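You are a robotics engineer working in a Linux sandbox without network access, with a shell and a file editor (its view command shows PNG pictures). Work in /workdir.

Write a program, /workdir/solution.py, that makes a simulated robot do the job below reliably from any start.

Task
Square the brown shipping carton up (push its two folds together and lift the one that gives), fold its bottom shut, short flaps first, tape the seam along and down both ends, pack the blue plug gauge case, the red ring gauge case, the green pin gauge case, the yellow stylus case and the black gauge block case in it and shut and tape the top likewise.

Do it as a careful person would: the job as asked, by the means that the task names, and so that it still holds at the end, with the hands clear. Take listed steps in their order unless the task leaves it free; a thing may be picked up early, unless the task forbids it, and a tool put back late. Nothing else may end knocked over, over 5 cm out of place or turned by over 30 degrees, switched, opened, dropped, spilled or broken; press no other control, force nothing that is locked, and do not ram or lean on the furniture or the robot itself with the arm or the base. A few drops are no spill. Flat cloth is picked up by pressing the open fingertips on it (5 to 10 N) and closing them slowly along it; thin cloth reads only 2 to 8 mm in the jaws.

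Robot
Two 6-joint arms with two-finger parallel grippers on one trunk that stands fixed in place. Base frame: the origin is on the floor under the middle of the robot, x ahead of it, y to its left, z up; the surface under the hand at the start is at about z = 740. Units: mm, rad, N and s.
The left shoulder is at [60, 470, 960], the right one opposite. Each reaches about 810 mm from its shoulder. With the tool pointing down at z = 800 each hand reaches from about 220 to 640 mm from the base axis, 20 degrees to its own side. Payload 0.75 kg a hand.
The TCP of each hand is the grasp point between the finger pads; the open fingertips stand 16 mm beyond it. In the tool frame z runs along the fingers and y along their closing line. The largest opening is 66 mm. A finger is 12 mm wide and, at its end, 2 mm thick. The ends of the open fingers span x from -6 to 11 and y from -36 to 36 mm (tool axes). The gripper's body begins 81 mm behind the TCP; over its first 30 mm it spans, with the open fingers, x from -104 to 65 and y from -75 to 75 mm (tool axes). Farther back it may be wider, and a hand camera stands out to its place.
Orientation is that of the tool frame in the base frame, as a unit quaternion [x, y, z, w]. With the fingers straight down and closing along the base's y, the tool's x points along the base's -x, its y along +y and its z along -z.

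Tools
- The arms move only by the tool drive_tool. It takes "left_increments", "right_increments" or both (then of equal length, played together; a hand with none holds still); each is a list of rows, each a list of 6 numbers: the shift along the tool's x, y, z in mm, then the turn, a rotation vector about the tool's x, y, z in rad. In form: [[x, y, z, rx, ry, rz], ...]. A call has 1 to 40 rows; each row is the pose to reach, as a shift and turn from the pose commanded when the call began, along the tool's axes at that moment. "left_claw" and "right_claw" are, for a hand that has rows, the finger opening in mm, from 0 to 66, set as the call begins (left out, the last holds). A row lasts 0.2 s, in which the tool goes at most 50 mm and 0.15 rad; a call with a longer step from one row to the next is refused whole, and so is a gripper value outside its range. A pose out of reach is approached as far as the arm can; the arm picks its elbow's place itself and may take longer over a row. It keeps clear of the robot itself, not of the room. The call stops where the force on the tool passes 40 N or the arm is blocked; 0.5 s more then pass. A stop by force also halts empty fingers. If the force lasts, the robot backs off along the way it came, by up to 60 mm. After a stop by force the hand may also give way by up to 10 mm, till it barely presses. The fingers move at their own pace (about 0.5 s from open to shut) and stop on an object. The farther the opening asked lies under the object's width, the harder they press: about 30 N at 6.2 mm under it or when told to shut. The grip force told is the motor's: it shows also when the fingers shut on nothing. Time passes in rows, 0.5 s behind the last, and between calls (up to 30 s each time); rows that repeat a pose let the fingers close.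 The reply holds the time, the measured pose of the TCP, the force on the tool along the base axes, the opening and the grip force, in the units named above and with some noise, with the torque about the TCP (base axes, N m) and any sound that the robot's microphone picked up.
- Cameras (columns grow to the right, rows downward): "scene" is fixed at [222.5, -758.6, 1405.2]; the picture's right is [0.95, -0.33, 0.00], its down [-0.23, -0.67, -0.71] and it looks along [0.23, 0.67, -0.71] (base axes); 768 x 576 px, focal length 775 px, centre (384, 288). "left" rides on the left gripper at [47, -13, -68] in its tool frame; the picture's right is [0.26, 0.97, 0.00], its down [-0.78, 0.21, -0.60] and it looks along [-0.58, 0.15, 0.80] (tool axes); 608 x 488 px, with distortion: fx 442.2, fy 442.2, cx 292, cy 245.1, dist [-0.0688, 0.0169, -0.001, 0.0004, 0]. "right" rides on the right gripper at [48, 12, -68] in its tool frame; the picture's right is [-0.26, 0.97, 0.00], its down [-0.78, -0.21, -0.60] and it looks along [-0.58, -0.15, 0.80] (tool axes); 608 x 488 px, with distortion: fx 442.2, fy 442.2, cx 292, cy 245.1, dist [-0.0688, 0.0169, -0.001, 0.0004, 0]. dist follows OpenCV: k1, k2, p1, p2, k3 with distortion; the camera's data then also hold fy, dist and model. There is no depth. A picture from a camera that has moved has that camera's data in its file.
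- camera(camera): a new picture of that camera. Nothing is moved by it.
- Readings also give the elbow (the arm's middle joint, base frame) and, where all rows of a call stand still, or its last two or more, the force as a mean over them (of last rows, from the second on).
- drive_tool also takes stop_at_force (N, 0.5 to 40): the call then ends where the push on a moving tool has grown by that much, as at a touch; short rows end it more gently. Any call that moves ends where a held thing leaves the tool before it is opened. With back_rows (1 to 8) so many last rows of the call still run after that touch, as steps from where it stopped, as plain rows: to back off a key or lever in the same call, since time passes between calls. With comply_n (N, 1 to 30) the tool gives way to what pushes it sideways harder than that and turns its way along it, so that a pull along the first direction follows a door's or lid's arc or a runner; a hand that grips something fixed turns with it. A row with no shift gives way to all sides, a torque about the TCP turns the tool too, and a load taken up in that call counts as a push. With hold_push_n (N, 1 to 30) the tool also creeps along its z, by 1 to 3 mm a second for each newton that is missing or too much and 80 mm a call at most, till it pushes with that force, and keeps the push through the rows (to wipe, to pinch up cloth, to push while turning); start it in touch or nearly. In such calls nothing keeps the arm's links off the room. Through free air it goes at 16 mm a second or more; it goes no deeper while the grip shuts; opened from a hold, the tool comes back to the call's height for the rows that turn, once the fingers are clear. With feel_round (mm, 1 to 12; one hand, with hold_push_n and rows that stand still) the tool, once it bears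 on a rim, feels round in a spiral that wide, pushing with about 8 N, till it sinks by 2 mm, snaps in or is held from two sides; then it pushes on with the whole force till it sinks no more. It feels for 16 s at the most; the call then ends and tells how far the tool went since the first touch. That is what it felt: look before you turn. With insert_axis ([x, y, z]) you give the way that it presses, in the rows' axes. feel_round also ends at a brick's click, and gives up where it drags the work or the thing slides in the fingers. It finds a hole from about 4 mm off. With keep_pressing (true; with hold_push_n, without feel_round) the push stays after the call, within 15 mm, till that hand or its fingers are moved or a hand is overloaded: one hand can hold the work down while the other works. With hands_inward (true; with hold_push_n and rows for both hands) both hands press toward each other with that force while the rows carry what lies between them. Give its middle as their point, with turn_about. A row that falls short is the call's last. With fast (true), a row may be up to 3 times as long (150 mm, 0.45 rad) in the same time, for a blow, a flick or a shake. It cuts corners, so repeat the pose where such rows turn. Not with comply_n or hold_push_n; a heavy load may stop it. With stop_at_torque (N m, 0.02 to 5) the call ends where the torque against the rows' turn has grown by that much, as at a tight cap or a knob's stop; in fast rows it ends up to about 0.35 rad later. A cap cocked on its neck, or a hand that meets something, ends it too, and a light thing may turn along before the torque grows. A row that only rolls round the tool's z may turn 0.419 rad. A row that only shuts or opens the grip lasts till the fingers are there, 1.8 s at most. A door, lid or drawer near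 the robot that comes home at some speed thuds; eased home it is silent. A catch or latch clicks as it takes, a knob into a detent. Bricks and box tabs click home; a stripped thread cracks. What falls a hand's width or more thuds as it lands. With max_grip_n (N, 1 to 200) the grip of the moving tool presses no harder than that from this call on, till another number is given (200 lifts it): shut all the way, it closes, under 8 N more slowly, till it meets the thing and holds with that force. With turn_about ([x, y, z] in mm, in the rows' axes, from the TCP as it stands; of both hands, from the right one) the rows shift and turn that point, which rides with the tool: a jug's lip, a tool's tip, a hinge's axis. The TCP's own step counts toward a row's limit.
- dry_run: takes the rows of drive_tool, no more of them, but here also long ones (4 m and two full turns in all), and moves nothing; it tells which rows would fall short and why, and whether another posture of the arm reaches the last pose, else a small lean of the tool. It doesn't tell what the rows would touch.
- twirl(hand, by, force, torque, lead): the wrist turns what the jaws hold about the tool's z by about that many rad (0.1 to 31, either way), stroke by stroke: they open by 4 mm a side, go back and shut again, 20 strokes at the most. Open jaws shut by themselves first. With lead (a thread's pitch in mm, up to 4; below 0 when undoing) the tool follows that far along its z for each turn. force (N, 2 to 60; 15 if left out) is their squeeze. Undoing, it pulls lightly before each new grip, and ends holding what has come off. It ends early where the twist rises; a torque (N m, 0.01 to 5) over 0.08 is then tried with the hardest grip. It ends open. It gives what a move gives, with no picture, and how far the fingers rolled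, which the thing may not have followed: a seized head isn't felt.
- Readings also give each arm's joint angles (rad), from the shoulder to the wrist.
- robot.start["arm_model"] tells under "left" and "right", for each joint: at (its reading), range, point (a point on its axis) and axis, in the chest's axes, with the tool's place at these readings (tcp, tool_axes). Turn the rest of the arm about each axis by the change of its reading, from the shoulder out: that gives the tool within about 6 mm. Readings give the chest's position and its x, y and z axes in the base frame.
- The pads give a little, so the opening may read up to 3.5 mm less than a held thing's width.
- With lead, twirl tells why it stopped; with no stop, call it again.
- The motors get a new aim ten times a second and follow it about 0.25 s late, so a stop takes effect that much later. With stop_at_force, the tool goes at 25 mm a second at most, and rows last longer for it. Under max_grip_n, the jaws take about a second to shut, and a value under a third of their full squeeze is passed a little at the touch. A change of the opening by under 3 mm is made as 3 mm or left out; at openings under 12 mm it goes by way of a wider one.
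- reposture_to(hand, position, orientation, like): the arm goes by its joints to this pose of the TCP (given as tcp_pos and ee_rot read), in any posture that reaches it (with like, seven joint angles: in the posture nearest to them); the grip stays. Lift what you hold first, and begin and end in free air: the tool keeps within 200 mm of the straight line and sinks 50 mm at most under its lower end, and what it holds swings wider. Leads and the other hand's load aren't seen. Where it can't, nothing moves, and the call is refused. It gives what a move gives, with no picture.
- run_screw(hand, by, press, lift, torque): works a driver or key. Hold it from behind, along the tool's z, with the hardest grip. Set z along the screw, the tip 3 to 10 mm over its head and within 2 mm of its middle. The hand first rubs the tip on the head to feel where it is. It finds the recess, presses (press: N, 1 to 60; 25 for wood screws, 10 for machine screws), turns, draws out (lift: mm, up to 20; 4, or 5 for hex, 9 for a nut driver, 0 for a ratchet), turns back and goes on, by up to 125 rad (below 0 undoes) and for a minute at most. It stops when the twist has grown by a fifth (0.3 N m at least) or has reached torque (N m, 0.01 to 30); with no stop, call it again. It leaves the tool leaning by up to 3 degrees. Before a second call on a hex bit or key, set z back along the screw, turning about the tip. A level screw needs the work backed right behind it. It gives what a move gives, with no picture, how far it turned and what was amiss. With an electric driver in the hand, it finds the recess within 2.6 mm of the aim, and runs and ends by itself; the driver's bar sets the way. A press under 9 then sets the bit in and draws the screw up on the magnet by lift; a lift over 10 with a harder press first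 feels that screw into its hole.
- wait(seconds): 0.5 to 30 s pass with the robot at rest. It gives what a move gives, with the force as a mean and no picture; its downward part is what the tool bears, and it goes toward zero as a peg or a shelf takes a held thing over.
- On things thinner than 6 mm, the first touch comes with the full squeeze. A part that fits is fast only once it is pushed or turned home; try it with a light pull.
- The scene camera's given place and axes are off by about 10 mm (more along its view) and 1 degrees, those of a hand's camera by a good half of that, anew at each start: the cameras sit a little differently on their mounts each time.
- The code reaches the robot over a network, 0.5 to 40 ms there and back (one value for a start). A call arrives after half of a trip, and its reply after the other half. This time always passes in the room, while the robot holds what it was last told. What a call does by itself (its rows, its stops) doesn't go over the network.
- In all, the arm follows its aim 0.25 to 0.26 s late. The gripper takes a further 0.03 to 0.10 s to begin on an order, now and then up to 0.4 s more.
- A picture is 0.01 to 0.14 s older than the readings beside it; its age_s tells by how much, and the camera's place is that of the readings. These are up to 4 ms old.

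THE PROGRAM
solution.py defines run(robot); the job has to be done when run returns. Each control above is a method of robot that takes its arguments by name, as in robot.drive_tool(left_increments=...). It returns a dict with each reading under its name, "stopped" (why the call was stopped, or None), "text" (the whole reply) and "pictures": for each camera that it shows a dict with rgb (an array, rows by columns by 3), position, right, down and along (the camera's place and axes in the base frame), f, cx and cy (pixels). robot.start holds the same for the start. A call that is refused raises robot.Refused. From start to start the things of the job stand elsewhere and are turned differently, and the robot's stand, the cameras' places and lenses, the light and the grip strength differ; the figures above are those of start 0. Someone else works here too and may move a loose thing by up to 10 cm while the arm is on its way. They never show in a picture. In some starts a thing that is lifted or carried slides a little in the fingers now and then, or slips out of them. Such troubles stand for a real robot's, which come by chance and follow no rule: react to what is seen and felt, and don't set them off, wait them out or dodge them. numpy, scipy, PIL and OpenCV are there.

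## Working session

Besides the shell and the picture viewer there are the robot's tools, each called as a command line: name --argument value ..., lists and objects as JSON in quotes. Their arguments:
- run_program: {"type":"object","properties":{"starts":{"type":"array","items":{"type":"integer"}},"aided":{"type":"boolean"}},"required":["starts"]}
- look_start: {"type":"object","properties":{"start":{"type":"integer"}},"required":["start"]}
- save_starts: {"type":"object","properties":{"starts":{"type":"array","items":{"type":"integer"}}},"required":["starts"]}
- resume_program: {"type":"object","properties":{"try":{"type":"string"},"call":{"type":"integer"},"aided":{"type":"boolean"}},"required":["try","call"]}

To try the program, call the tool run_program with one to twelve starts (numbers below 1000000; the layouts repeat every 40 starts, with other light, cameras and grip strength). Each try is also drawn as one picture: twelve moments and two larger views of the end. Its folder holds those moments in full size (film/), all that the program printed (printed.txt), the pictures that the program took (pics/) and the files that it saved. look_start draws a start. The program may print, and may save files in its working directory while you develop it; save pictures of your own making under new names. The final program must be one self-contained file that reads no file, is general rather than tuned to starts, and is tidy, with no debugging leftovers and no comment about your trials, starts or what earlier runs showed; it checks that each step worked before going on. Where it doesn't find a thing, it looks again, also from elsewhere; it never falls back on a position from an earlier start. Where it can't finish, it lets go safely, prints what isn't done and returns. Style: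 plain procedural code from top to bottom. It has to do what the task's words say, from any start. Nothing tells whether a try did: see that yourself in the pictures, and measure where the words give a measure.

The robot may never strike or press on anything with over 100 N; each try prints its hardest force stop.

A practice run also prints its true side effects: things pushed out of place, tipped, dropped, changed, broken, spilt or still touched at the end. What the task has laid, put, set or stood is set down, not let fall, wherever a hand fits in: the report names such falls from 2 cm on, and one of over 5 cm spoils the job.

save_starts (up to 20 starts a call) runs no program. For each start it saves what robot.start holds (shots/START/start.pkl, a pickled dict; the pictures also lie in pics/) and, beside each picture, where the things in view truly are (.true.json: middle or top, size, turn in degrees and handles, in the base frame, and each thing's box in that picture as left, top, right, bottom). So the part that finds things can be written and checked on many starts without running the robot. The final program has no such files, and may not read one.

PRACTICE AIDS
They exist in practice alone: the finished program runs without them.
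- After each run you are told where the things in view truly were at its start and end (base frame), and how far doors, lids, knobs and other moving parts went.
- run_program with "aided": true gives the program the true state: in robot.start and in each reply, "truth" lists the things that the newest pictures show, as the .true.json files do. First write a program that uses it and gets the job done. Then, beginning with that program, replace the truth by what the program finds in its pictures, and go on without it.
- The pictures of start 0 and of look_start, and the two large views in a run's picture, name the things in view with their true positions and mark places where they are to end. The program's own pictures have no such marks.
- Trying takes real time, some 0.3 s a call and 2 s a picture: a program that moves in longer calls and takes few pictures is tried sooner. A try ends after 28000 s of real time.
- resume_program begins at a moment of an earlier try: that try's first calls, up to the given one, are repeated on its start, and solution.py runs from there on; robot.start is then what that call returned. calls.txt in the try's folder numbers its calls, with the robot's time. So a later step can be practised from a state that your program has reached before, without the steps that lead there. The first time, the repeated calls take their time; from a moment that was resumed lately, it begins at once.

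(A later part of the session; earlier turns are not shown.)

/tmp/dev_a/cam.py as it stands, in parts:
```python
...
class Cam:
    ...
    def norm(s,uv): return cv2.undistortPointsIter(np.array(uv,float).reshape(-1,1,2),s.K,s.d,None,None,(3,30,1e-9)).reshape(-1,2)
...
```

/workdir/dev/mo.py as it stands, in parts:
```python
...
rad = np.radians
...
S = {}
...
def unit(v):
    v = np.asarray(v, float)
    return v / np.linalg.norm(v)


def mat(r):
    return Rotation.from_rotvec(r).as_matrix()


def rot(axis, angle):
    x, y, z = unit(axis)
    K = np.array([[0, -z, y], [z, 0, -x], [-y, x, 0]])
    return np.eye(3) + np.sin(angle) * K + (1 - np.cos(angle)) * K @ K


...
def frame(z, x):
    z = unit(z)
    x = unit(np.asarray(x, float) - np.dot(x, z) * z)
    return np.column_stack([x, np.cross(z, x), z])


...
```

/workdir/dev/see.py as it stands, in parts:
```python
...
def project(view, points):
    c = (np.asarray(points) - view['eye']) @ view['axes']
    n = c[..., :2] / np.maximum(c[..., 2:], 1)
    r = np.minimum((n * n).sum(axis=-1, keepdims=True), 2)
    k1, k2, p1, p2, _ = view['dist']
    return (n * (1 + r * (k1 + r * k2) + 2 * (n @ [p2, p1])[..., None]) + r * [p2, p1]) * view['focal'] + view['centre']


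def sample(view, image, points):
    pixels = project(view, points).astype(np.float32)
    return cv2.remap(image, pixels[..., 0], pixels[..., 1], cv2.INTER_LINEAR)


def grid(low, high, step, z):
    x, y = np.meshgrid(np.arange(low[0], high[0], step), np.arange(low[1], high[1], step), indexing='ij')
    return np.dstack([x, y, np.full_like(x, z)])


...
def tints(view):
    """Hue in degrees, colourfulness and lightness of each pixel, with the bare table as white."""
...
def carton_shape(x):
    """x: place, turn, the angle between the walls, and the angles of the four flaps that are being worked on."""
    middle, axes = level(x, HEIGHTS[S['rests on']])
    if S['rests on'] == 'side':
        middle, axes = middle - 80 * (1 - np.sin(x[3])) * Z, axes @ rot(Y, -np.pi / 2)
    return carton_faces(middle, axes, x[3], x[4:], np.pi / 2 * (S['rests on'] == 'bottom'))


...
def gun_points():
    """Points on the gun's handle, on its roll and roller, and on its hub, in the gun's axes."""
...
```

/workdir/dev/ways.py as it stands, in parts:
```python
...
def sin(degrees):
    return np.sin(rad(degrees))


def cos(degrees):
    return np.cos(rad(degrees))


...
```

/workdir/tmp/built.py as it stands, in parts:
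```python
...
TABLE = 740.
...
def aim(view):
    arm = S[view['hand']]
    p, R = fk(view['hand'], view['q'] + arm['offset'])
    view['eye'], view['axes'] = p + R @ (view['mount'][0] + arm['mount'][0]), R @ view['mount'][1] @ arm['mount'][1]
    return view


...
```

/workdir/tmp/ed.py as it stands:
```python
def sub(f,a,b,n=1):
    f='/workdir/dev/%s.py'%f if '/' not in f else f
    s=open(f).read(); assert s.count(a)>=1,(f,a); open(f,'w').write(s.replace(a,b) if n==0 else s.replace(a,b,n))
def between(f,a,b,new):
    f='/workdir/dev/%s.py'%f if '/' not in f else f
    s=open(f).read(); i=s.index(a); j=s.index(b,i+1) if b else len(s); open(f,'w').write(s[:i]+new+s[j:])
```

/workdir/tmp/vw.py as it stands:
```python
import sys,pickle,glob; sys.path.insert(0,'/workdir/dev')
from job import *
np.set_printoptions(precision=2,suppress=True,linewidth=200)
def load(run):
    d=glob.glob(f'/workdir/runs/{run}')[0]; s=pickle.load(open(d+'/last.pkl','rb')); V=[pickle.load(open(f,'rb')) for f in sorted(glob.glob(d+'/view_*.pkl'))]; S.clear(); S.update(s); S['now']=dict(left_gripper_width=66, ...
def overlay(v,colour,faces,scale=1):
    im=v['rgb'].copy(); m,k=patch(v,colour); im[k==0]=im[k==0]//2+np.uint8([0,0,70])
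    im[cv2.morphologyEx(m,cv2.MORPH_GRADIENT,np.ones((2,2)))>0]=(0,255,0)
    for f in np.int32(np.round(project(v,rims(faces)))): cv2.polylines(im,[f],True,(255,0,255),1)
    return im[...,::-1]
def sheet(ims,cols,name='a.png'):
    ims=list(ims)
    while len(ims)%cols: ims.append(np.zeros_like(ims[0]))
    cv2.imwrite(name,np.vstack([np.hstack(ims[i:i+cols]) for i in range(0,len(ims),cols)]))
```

View /workdir/tmp/a.png

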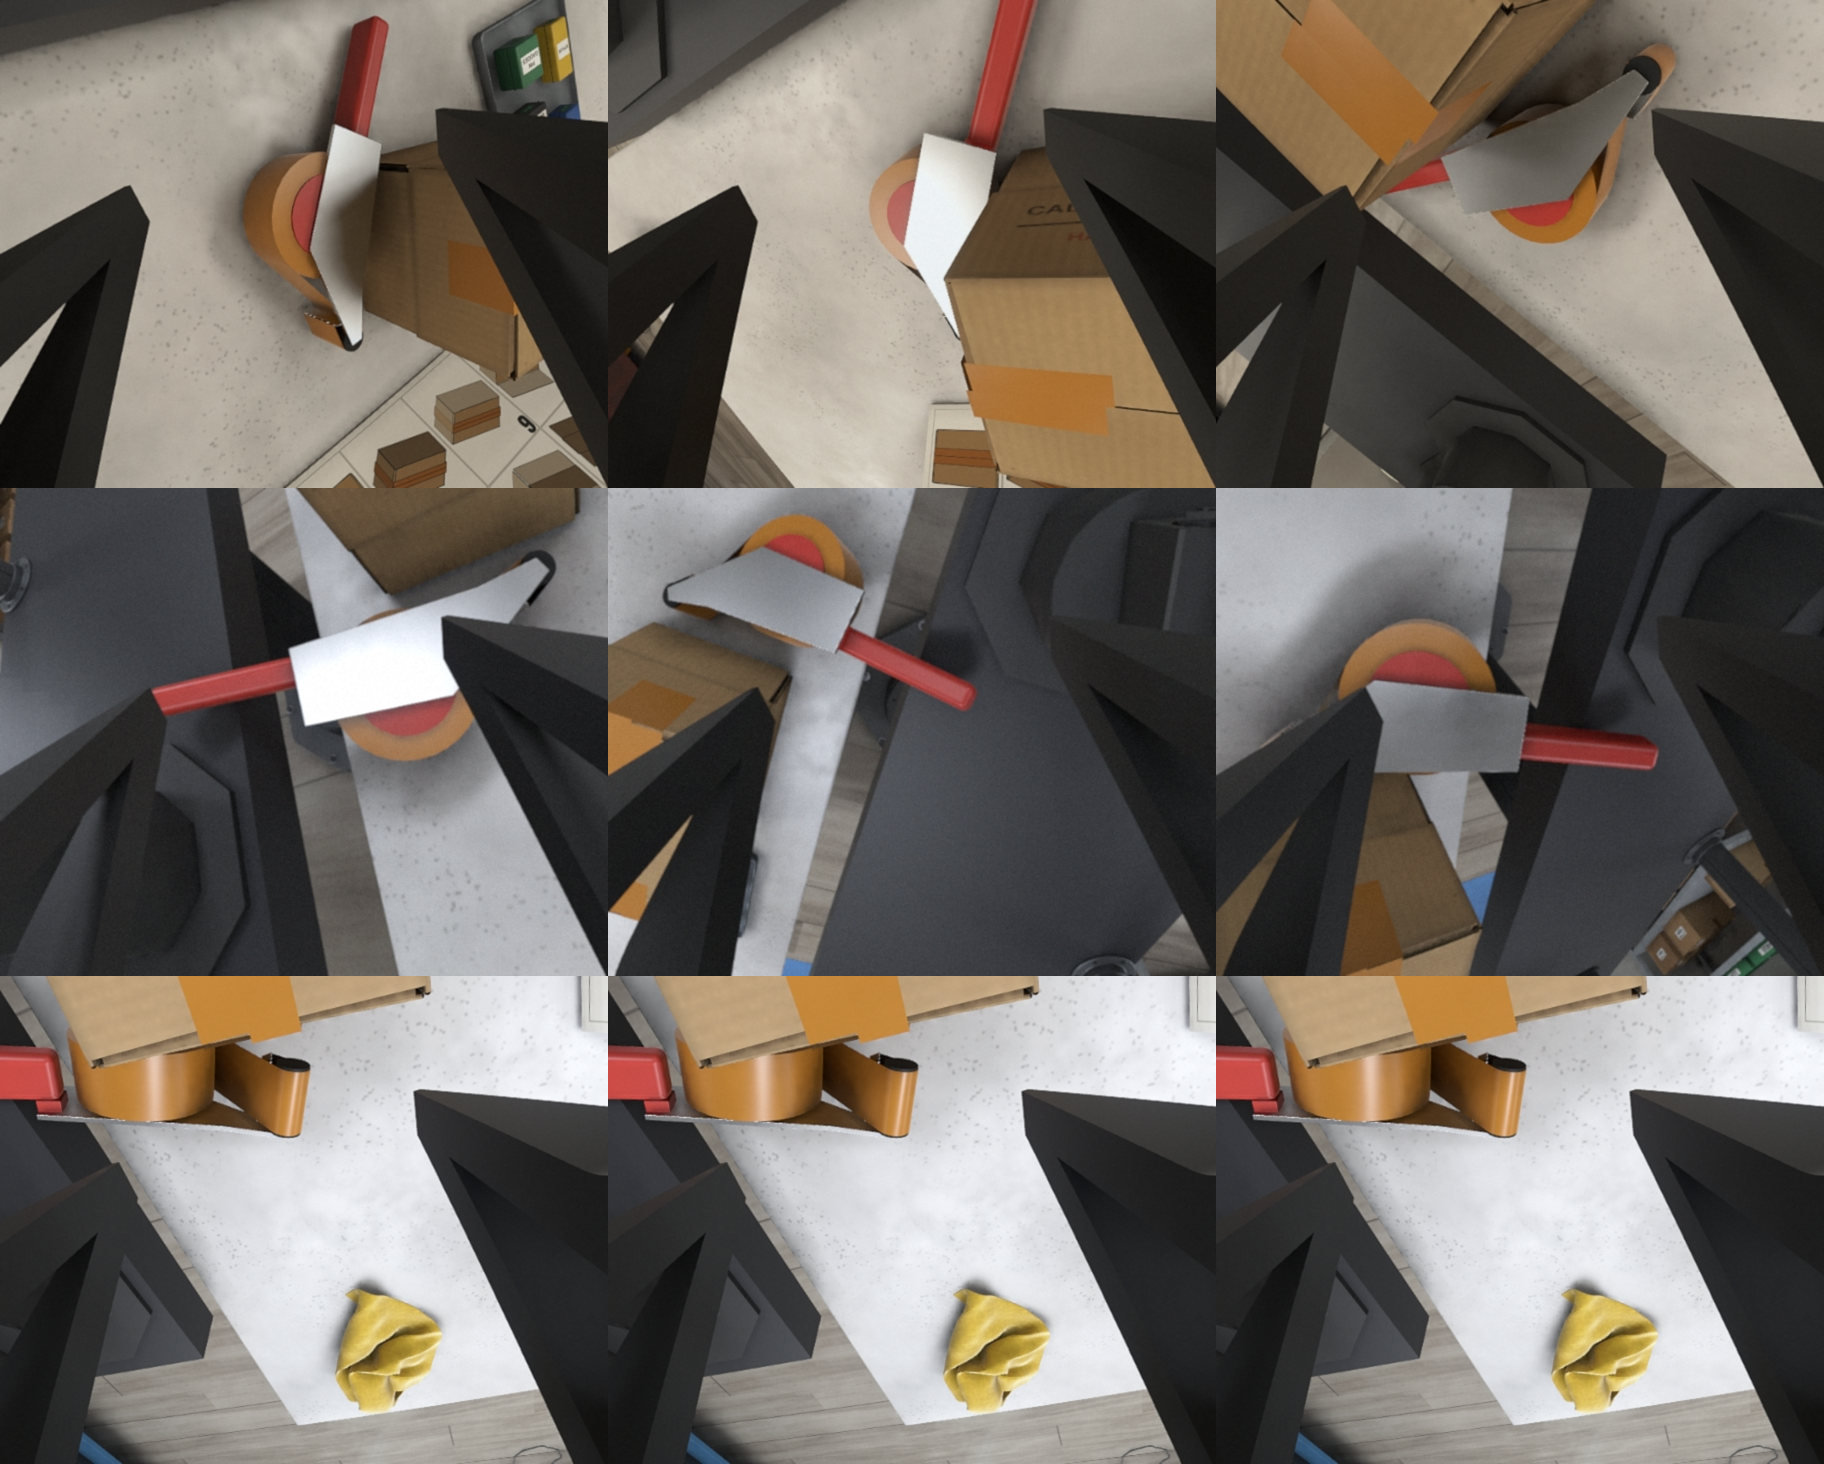

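```bash
cd /workdir/tmp; cat > e3.py <<'E'
from ed import *
between('see',"def gun_points():",None,'''def gun_parts():
    """The gun's convex parts in its own axes, each with its paint: 0 none, 1 red, 2 tape."""
    def ring(along, left, radius, ups, step=24):
        return [[along + radius * np.cos(a), left + radius * np.sin(a), up] for a in rad(range(0, 360, step)) for up in ups]

    handle = [[along, -26 + 11.5 * np.cos(a), 16 * np.sin(a)] for along in (-188, -60) for a in rad(range(0, 360, 45))]
    plate = [[along, left, -28] for along, left in ((-78, -44), (-78, 10), (30, 16), (112, -55), (108, -68))]
    web = [[along, left, up] for along, left in ((40, 34), (112, -52)) for up in (-23, 25)]
    parts = [(ring(0, 0, 53, (-23, 25)), 2), (ring(0, 0, 37, [-25]), 1), (ring(0, 0, 37, [27]), 1), (handle, 1), (web, 2),
             (ring(106, -61, 12, (-23, 25), 60), 2), (plate, 0)]
    return np.vstack([points for points, _ in parts]), np.cumsum([len(points) for points, _ in parts])[:-1], [paint for _, paint in parts]


def paint_gun(view, parts, origin, axes):
    """The paints that the gun would show in a picture of a third the size."""
    eye, (points, ends, paints) = (view['eye'] - origin) @ axes, parts
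    corners = np.split(np.int32((np.clip(project(view, origin + points @ axes.T), -999, 1999) - 1) * 8 / 3), ends)
    order = ([3] * int(eye[0] > 0) + [5, 4] * int(eye[0] <= 0) + [0] + [1] * int(eye[2] < -25) + [2] * int(eye[2] > 27)
             + ([4, 5] if eye[0] > 0 else [3]) + [6] * int(eye[2] < -28))
    picture = np.zeros(np.array(view['rgb'].shape[:2]) // 3, np.uint8)
    for i in order:
        cv2.fillConvexPoly(picture, cv2.convexHull(corners[i]), paints[i], shift=3)
    return picture


def gun_evidence(view):
    """For red and for tape, in a picture of a third the size: 1 where it is seen, -1 where it is not, 0 where something may hide it."""
    carton = np.zeros(view['rgb'].shape[:2], np.uint8)
    cv2.fillConvexPoly(carton, cv2.convexHull(np.int32(project(view, np.vstack(carton_shape(S['carton']))))), 1)
    hue, strength, light = tints(view)
    clear = S[view['hand']]['clear'] // 255 * (1 - cv2.dilate(carton, np.ones((9, 9))))
    red = (hue > -25) & (hue < 18) & (strength > 0.3) & (light > 0.15)
    tape = (hue >= 18) & (hue < 75) & (strength > 0.25) & (light > 0.15)
    maps = [red - clear * ~red * 1., clear * (tape * 2. - 1)]
    return [np.float32(m[1:len(m) // 3 * 3:3, 1:m.shape[1] // 3 * 3:3]) for m in maps]


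def find_fallen_gun(views, around):
    """Origin and axes of the gun, however it lies, and how well the pictures agree with them."""
    def tally(origin, axes, count):
        return sum(weight * count(seen[picture == paint]) for view, both in zip(views, evidence) for picture in [paint_gun(view, parts, origin, axes)]
                   for seen, paint, weight in zip(both, (1, 2), (1, 0.5)))

    parts, evidence, rng = gun_parts(), [gun_evidence(v) for v in views], np.random.default_rng(0)
    reds = [cv2.resize(cv2.blur(red, (2, 2)), None, fx=3, fy=3) for red, _ in evidence]
    points = np.vstack([grid(around - 250, around + 250, 5, z) for z in TABLE + np.arange(10, 300, 5)])
    points = points[sum(sample(v, red, points) for v, red in zip(views, reds)) > max(1.4, len(views) / 2 - 0.5)]
    ends = np.array([(a, b) for a, b in (rng.choice(points, (20000, 2)) if len(points) else []) if 45 < np.linalg.norm(b - a) < 130][:2000])
    if not len(ends):
        return None, None, 0.
    middles, alongs = ends.mean(axis=1), np.array([unit(b - a) for a, b in ends])
    cover = sum(sample(v, red, middles[:, None] + alongs[:, None] * np.arange(-60, 61, 6)[:, None]) for v, red in zip(views, reds)).sum(axis=1)
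    guesses = [(middles[i], rot(alongs[i], a) @ frame(way * alongs[i], rng.normal(size=3))[:, [2, 0, 1]])
               for i in np.argsort(-cover)[:100:3] for way in (-1, 1) for a in rad(range(0, 360, 30))]
    for spread in 0.85 ** np.arange(18):
        guesses = sorted(guesses, key=lambda g: -tally(g[0] + g[1] @ [124, 26, 0], g[1], np.sum))[:int(2 + 16 * spread)]
        guesses += [(middle + axes @ step[3:], axes @ mat(step[:3])) for middle, axes in guesses
                    for step in rng.normal(size=(14, 6)) * spread * [0.3, 0.08, 0.08, 12, 4, 4]]
    origin, axes = guesses[0][0] + guesses[0][1] @ [124, 26, 0], guesses[0][1]
    return origin, axes, tally(origin, axes, np.sum) / (tally(origin, axes, np.count_nonzero) + 200)
''')
E
python3 e3.py; cat > v9.py <<'E'
from vw import *
import time
def show(v,o,A):
    im=v['rgb'].copy(); p=cv2.resize(paint_gun(v,gun_parts(),o,A),None,fx=3,fy=3,interpolation=0); p=np.pad(p,((0,2),(0,2)))
    for k,c in((1,(0,255,255)),(2,(0,0,255))): im[cv2.morphologyEx(np.uint8(p==k),cv2.MORPH_GRADIENT,np.ones((2,2)))>0]=c
    return im[...,::-1]
ims=[]
for r,lo in(('071_start531',173),('071_start556',226),('070_start57',183),('070_start61',191)):
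    V=load(r); V=[v for v in V if v['n']>lo and 'gun' in v['where'] and v['hand']=='right']
    T=[t for v in V for t in v['truth'] if 'gun' in t['name']]; t=T[-1]
    for k in range(0,min(len(V)-2,int(sys.argv[1])),4):
        W=V[k:k+4]; t0=time.time(); S['carton']=W[0]['carton']
        o,A,q=find_fallen_gun(W,np.array(t['centre'][:2])+[-30,20])
        print(r,[v['n'] for v in W],round(q,2),o is not None and ((o+A@[-35,-9,0]-t['centre']).round(),(o+A@[-124,-26,0]-t['handles'][0]).round(),round(np.degrees(np.arccos(A[2,2]))),t['tilt']),round(time.time()-t0,1))
        if k==0 and o is not None: ims+=[show(v,o,A) for v in W[:3]]
sheet(ims,3)
E
python3 v9.py 36
```

```text
071_start531 [174, 176, 178, 180] 0.7 (array([2., 2., 0.]), array([ 5., -2., -0.]), 176, 176) 1.5
071_start531 [182, 184, 186, 188] 0.43 (array([-153.,  149.,  -58.]), array([-28.,  21., -16.]), 151, 176) 1.4
071_start531 [190, 192, 194, 196] 0.77 (array([3., 2., 3.]), array([ 6., -2.,  3.]), 176, 176) 1.5
071_start531 [198, 200, 202, 204] 0.25 (array([-142.,  143.,  -42.]), array([-16.,  14.,  -4.]), 159, 176) 1.5
071_start531 [206, 208, 210, 212] 0.85 (array([ 3.,  1., -0.]), array([ 7., -3.,  1.]), 176, 176) 1.5
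071_start531 [214, 216, 218, 220] 0.69 (array([2., 2., 1.]), array([ 6., -1.,  2.]), 177, 176) 1.5
071_start531 [222, 224, 226, 228] 0.74 (array([3., 3., 1.]), array([ 6., -2.,  1.]), 176, 176) 1.4
071_start531 [230, 232, 234, 236] 0.76 (array([ 2.,  2., -0.]), array([ 5., -2.,  0.]), 174, 176) 1.5
071_start531 [238, 240, 242, 244] 0.32 (array([-139.,  140.,  -38.]), array([-13.,  12.,   2.]), 157, 176) 1.5
071_start556 [227, 229, 245, 247] 0.8 (array([-2.,  0., -0.]), array([ 2., -0., -0.]), 145, 149) 1.4
071_start556 [249, 251, 253, 255] 0.86 (array([ 0., -2., -3.]), array([ 5., -2., -3.]), 146, 149) 1.5
071_start556 [257, 259, 261, 263] 0.84 (array([-1.,  0., -1.]), array([ 3.,  0., -2.]), 149, 149) 1.5
071_start556 [265, 267, 269, 271] 0.82 (array([-3., -0., -2.]), array([ 3., -1., -0.]), 145, 149) 1.5
071_start556 [273, 275, 277, 279] 0.74 (array([ 1., -0., -2.]), array([ 6., -0., -2.]), 148, 149) 1.5
071_start556 [281, 283, 285, 287] 0.82 (array([ 0., -1., -2.]), array([ 6., -2., -1.]), 147, 149) 1.5
071_start556 [289, 291, 293, 295] 0.85 (array([ 1.,  0., -0.]), array([ 6., -0.,  0.]), 145, 149) 1.5
071_start556 [297, 314, 316, 318] 0.79 (array([ 1., -0., -1.]), array([ 5., -1., -1.]), 147, 149) 1.4
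071_start556 [320, 322, 324, 326] 0.75 (array([ 3., -2., -1.]), array([ 8., -2., -1.]), 146, 149) 1.5
070_start57 [185, 187, 189, 203] 0.29 (array([ 7., 25., 58.]), array([ 17., -30., -38.]), 41, 90) 1.4
070_start57 [205, 207, 221, 223] 0.0 False 0.2
070_start57 [225, 239, 241, 243] 0.66 (array([-25.,  57., -22.]), array([-28.,  37., -24.]), 60, 90) 1.3
070_start61 [193, 195, 211, 227] 0.49 (array([ -9., -84., -32.]), array([  45., -140.,   47.]), 79, 0) 1.5
```

View /workdir/tmp/a.png

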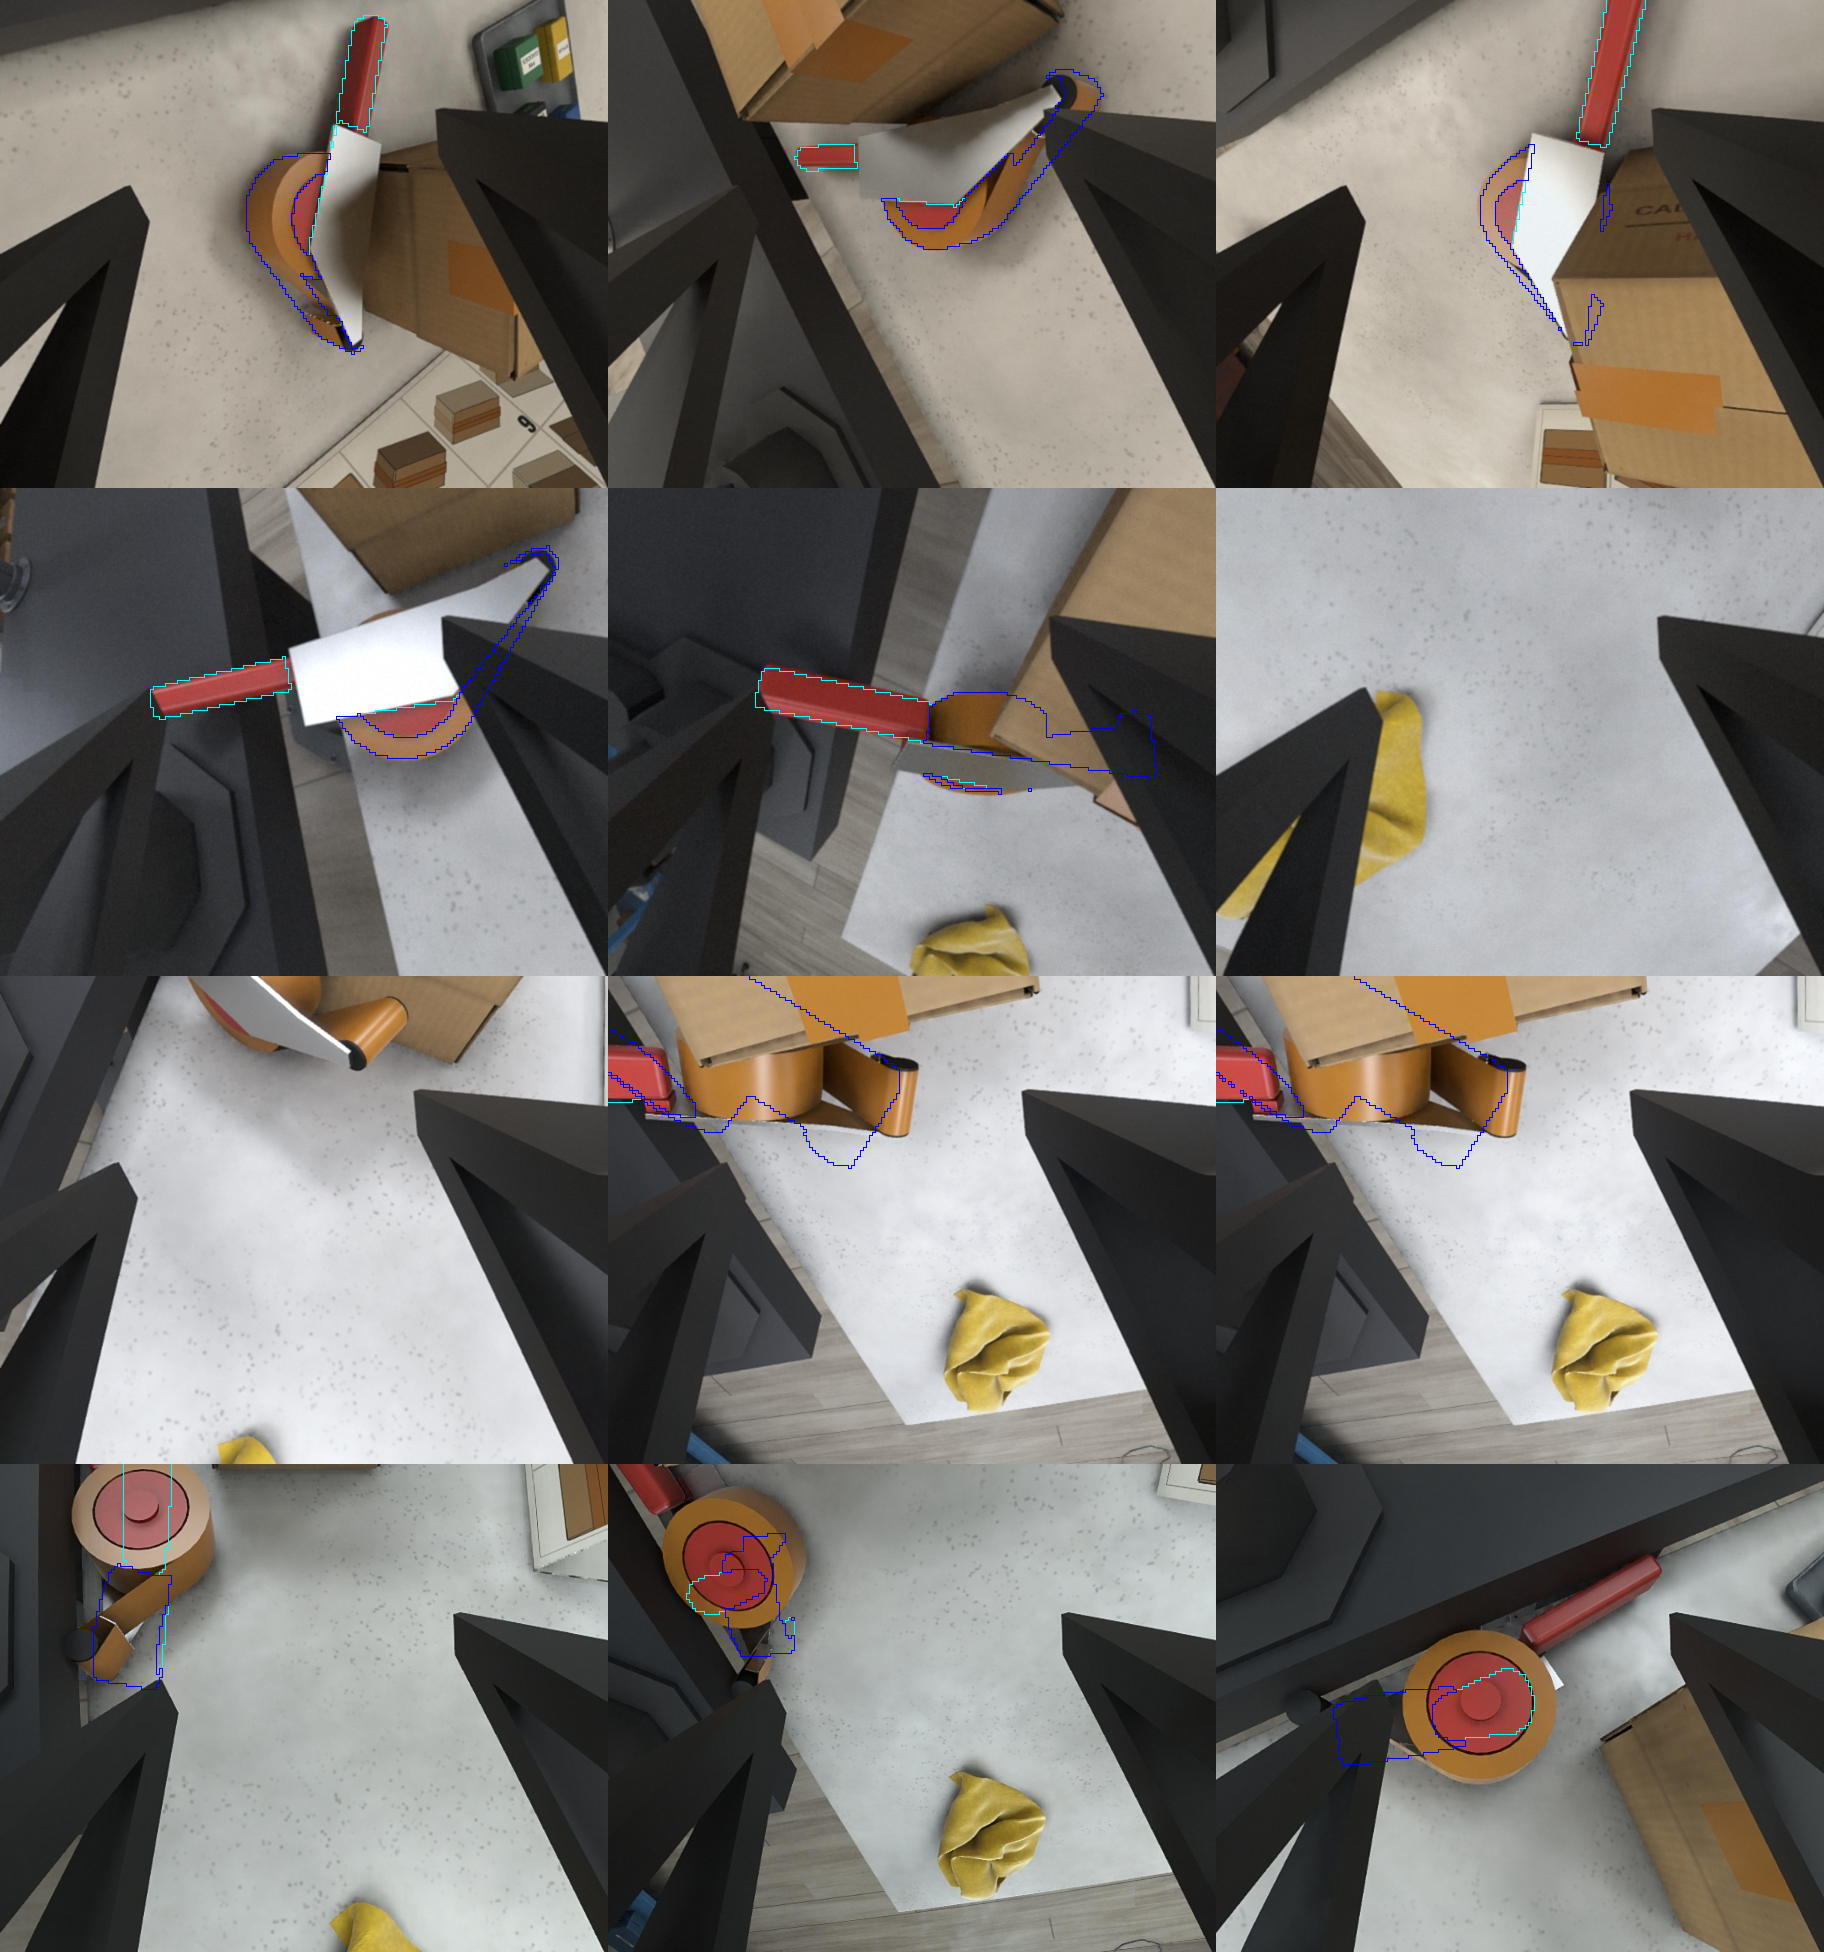

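```bash
cd /workdir/tmp; cat > e4.py <<'E'
from ed import *
between('see',"def find_fallen_gun(views, around):",None,'''def find_fallen_gun(views, around):
    """Origin and axes of the gun, however it lies, and how well the pictures agree with them."""
    def tally(origin, axes, count):
        return sum(weight * count(seen[picture == paint]) for view, both in zip(views, evidence) for picture in [paint_gun(view, parts, origin, axes)]
                   for seen, paint, weight in zip(both, (1, 2), (1, 0.5)))

    def rated(middle, axes):
        origin = middle + axes @ [124, 26, 0]
        return tally(origin, axes, np.sum) - 10 * len(views) * max(TABLE - 5 - origin[2] - (parts[0] @ axes[2]).min(), 0), middle, axes

    def best(guesses, count):
        return sorted(guesses, key=lambda guess: -guess[0])[:count]

    parts, evidence, rng = gun_parts(), [gun_evidence(v) for v in views], np.random.default_rng(0)
    reds = [cv2.resize(cv2.blur(red, (2, 2)), None, fx=3, fy=3) for red, _ in evidence]
    points = np.vstack([grid(around - 250, around + 250, 5, z) for z in TABLE + np.arange(10, 300, 5)])
    points = points[sum(sample(v, red, points) for v, red in zip(views, reds)) > max(1.4, len(views) / 2 - 0.5)]
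    ends = np.array([(a, b) for a, b in (rng.choice(points, (20000, 2)) if len(points) else []) if 45 < np.linalg.norm(b - a) < 130][:2000])
    if not len(ends):
        return None, None, 0.
    middles, alongs = ends.mean(axis=1), np.array([unit(b - a) for a, b in ends])
    cover = sum(sample(v, red, middles[:, None] + alongs[:, None] * np.arange(-60, 61, 6)[:, None]) for v, red in zip(views, reds)).sum(axis=1)
    guesses = [best([rated(middles[i] + along * rng.uniform(-10, 25), frame(along, rng.normal(size=3))[:, [2, 0, 1]]) for _ in range(16)], 1)[0]
               for i in np.argsort(-cover)[np.arange(45) ** 2 // 2 % len(ends)] for along in (alongs[i], -alongs[i])]
    for spread in 0.87 ** np.arange(20):
        guesses = [best([(score, middle, axes)] + [rated(middle + axes @ step[3:], axes @ mat(step[:3]))
                                                   for step in rng.normal(size=(16, 6)) * spread * [0.3, 0.08, 0.08, 12, 4, 4]], 1)[0]
                   for score, middle, axes in best(guesses, int(2 + 45 * spread**2))]
    _, middle, axes = best(guesses, 1)[0]
    origin = middle + axes @ [124, 26, 0]
    return origin, axes, tally(origin, axes, np.sum) / (tally(origin, axes, np.count_nonzero) + 200)
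''')
E
python3 e4.py; python3 v9.py 60 | cut -c1-150; cat > v11.py <<'E'
from vw import *
import time
for r in ('070_start57','070_start400','070_start247','070_start60','070_start118','071_start524','071_start507'):
    V=load(r); W=[v for v in V if 'survey' in v['where']]; t=[t for v in W for t in v['truth'] if 'gun' in t['name']][0]; c=np.array(t['centre'])
    S['carton']=[v for v in V if v['carton'] is not None][0]['carton']; S['rests on']='side'
    W=sorted([aim(v) for v in W],key=lambda v:np.linalg.norm(project(v,c)-[300,200]))[:4]
    o,A,q=find_fallen_gun(W,c[:2]); print(r,round(q,2),o is not None and ((o+A@[-35,-9,0]-t['centre']).round(),(o+A@[-124,-26,0]-t['handles'][0]).round(),round(np.degrees(np.arccos(A[2,2])))))
    c=S['cases']['red']; W=sorted([aim(v) for v in V if 'survey' in v['where']],key=lambda v:np.linalg.norm(project(v,np.r_[S['tray'][:2],750])-[300,200]))[:4]
    print('   tray',find_fallen_gun(W,S['tray'][:2])[2])
E
python3 v11.py
```

```text
071_start531 [174, 176, 178, 180] 0.71 (array([4., 1., 1.]), array([ 6., -3.,  1.]), 176, 176) 2.5
071_start531 [182, 184, 186, 188] 0.61 (array([ 2.,  1., -1.]), array([ 5., -3.,  1.]), 175, 176) 2.5
071_start531 [190, 192, 194, 196] 0.78 (array([ 3.,  2., -0.]), array([ 6., -2.,  1.]), 177, 176) 2.4
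071_start531 [198, 200, 202, 204] 0.7 (array([3., 4., 2.]), array([ 6., -1.,  2.]), 175, 176) 2.3
071_start531 [206, 208, 210, 212] 0.86 (array([ 3.,  3., -2.]), array([ 7., -1., -3.]), 175, 176) 2.4
071_start531 [214, 216, 218, 220] 0.7 (array([3., 2., 1.]), array([ 6., -1.,  1.]), 176, 176) 2.4
071_start531 [222, 224, 226, 228] 0.73 (array([4., 3., 3.]), array([ 6., -2.,  3.]), 174, 176) 2.4
071_start531 [230, 232, 234, 236] 0.77 (array([ 2.,  1., -1.]), array([ 6., -3.,  1.]), 174, 176) 2.3
071_start531 [238, 240, 242, 244] 0.66 (array([2., 3., 0.]), array([ 6., -0.,  3.]), 176, 176) 2.4
071_start531 [246, 248, 250, 252] 0.77 (array([4., 1., 1.]), array([ 7., -3.,  3.]), 177, 176) 2.4
071_start531 [254, 296, 298, 300] 0.0 False 0.3
071_start531 [302, 304, 306, 308] 0.67 (array([ 4.,  2., -0.]), array([ 6., -3.,  0.]), 176, 176) 2.4
071_start531 [310, 312, 314, 316] 0.69 (array([4., 2., 1.]), array([ 7., -2.,  1.]), 175, 176) 2.4
071_start531 [318, 320, 322, 324] 0.79 (array([3., 2., 0.]), array([ 6., -2.,  1.]), 176, 176) 2.3
071_start531 [326, 328, 330, 332] 0.77 (array([2., 2., 1.]), array([ 6., -1.,  1.]), 176, 176) 2.3
071_start556 [227, 229, 245, 247] 0.8 (array([-2.,  0., -1.]), array([ 3., -1.,  1.]), 145, 149) 2.2
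071_start556 [249, 251, 253, 255] 0.86 (array([-2., -1., -1.]), array([ 3., -2., -0.]), 146, 149) 2.3
071_start556 [257, 259, 261, 263] 0.83 (array([-1., -0., -0.]), array([ 5., -2.,  2.]), 147, 149) 2.3
071_start556 [265, 267, 269, 271] 0.82 (array([-1., -1., -2.]), array([ 3., -2., -2.]), 147, 149) 2.3
071_start556 [273, 275, 277, 279] 0.75 (array([ 1., -1., -1.]), array([ 6., -1.,  0.]), 148, 149) 2.3
071_start556 [281, 283, 285, 287] 0.81 (array([ 1., -2., -2.]), array([ 6., -2., -1.]), 146, 149) 2.3
071_start556 [289, 291, 293, 295] 0.83 (array([2., 1., 2.]), array([ 6., -1.,  2.]), 144, 149) 2.4
071_start556 [297, 314, 316, 318] 0.8 (array([-0.,  0., -0.]), array([ 3., -1., -2.]), 147, 149) 2.2
071_start556 [320, 322, 324, 326] 0.75 (array([ 3., -2., -1.]), array([ 8., -2., -1.]), 146, 149) 2.4
070_start57 [185, 187, 189, 203] 0.65 (array([ 74.,   6., 107.]), array([ 72., -20.,  29.]), 115, 90) 2.0
070_start57 [205, 207, 221, 223] 0.0 False 0.2
070_start57 [225, 239, 241, 243] 0.66 (array([ 6.,  9., 13.]), array([ 2., -4.,  4.]), 62, 90) 2.1
070_start61 [193, 195, 211, 227] 0.77 (array([-5., -3., -3.]), array([-4., -8.,  0.]), 2, 0) 2.3
070_start57 0.74 (array([-3., -1., -3.]), array([ 2., -1., -0.]), 4)
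   tray -0.006012024048096192
070_start400 0.76 (array([-9., -5.,  1.]), array([-6., -3.,  3.]), 3)
   tray 0.17450096587250483
070_start247 0.78 (array([-0.,  5., -1.]), array([5., 3., 4.]), 4)
   tray -0.09362975630611373
070_start60 0.76 (array([-2., -2., -2.]), array([ 2., -3.,  1.]), 2)
   tray -0.10290237467018469
070_start118 0.8 (array([ 2., -1., -1.]), array([ 6., -1.,  3.]), 3)
   tray -0.19064893188230553
071_start524 0.82 (array([16.,  5., -1.]), array([21.,  4.,  2.]), 2)
   tray -0.2533814247069432
071_start507 0.72 (array([ 5.,  2., -1.]), array([10.,  1.,  4.]), 4)
   tray -0.29905199655271475
```

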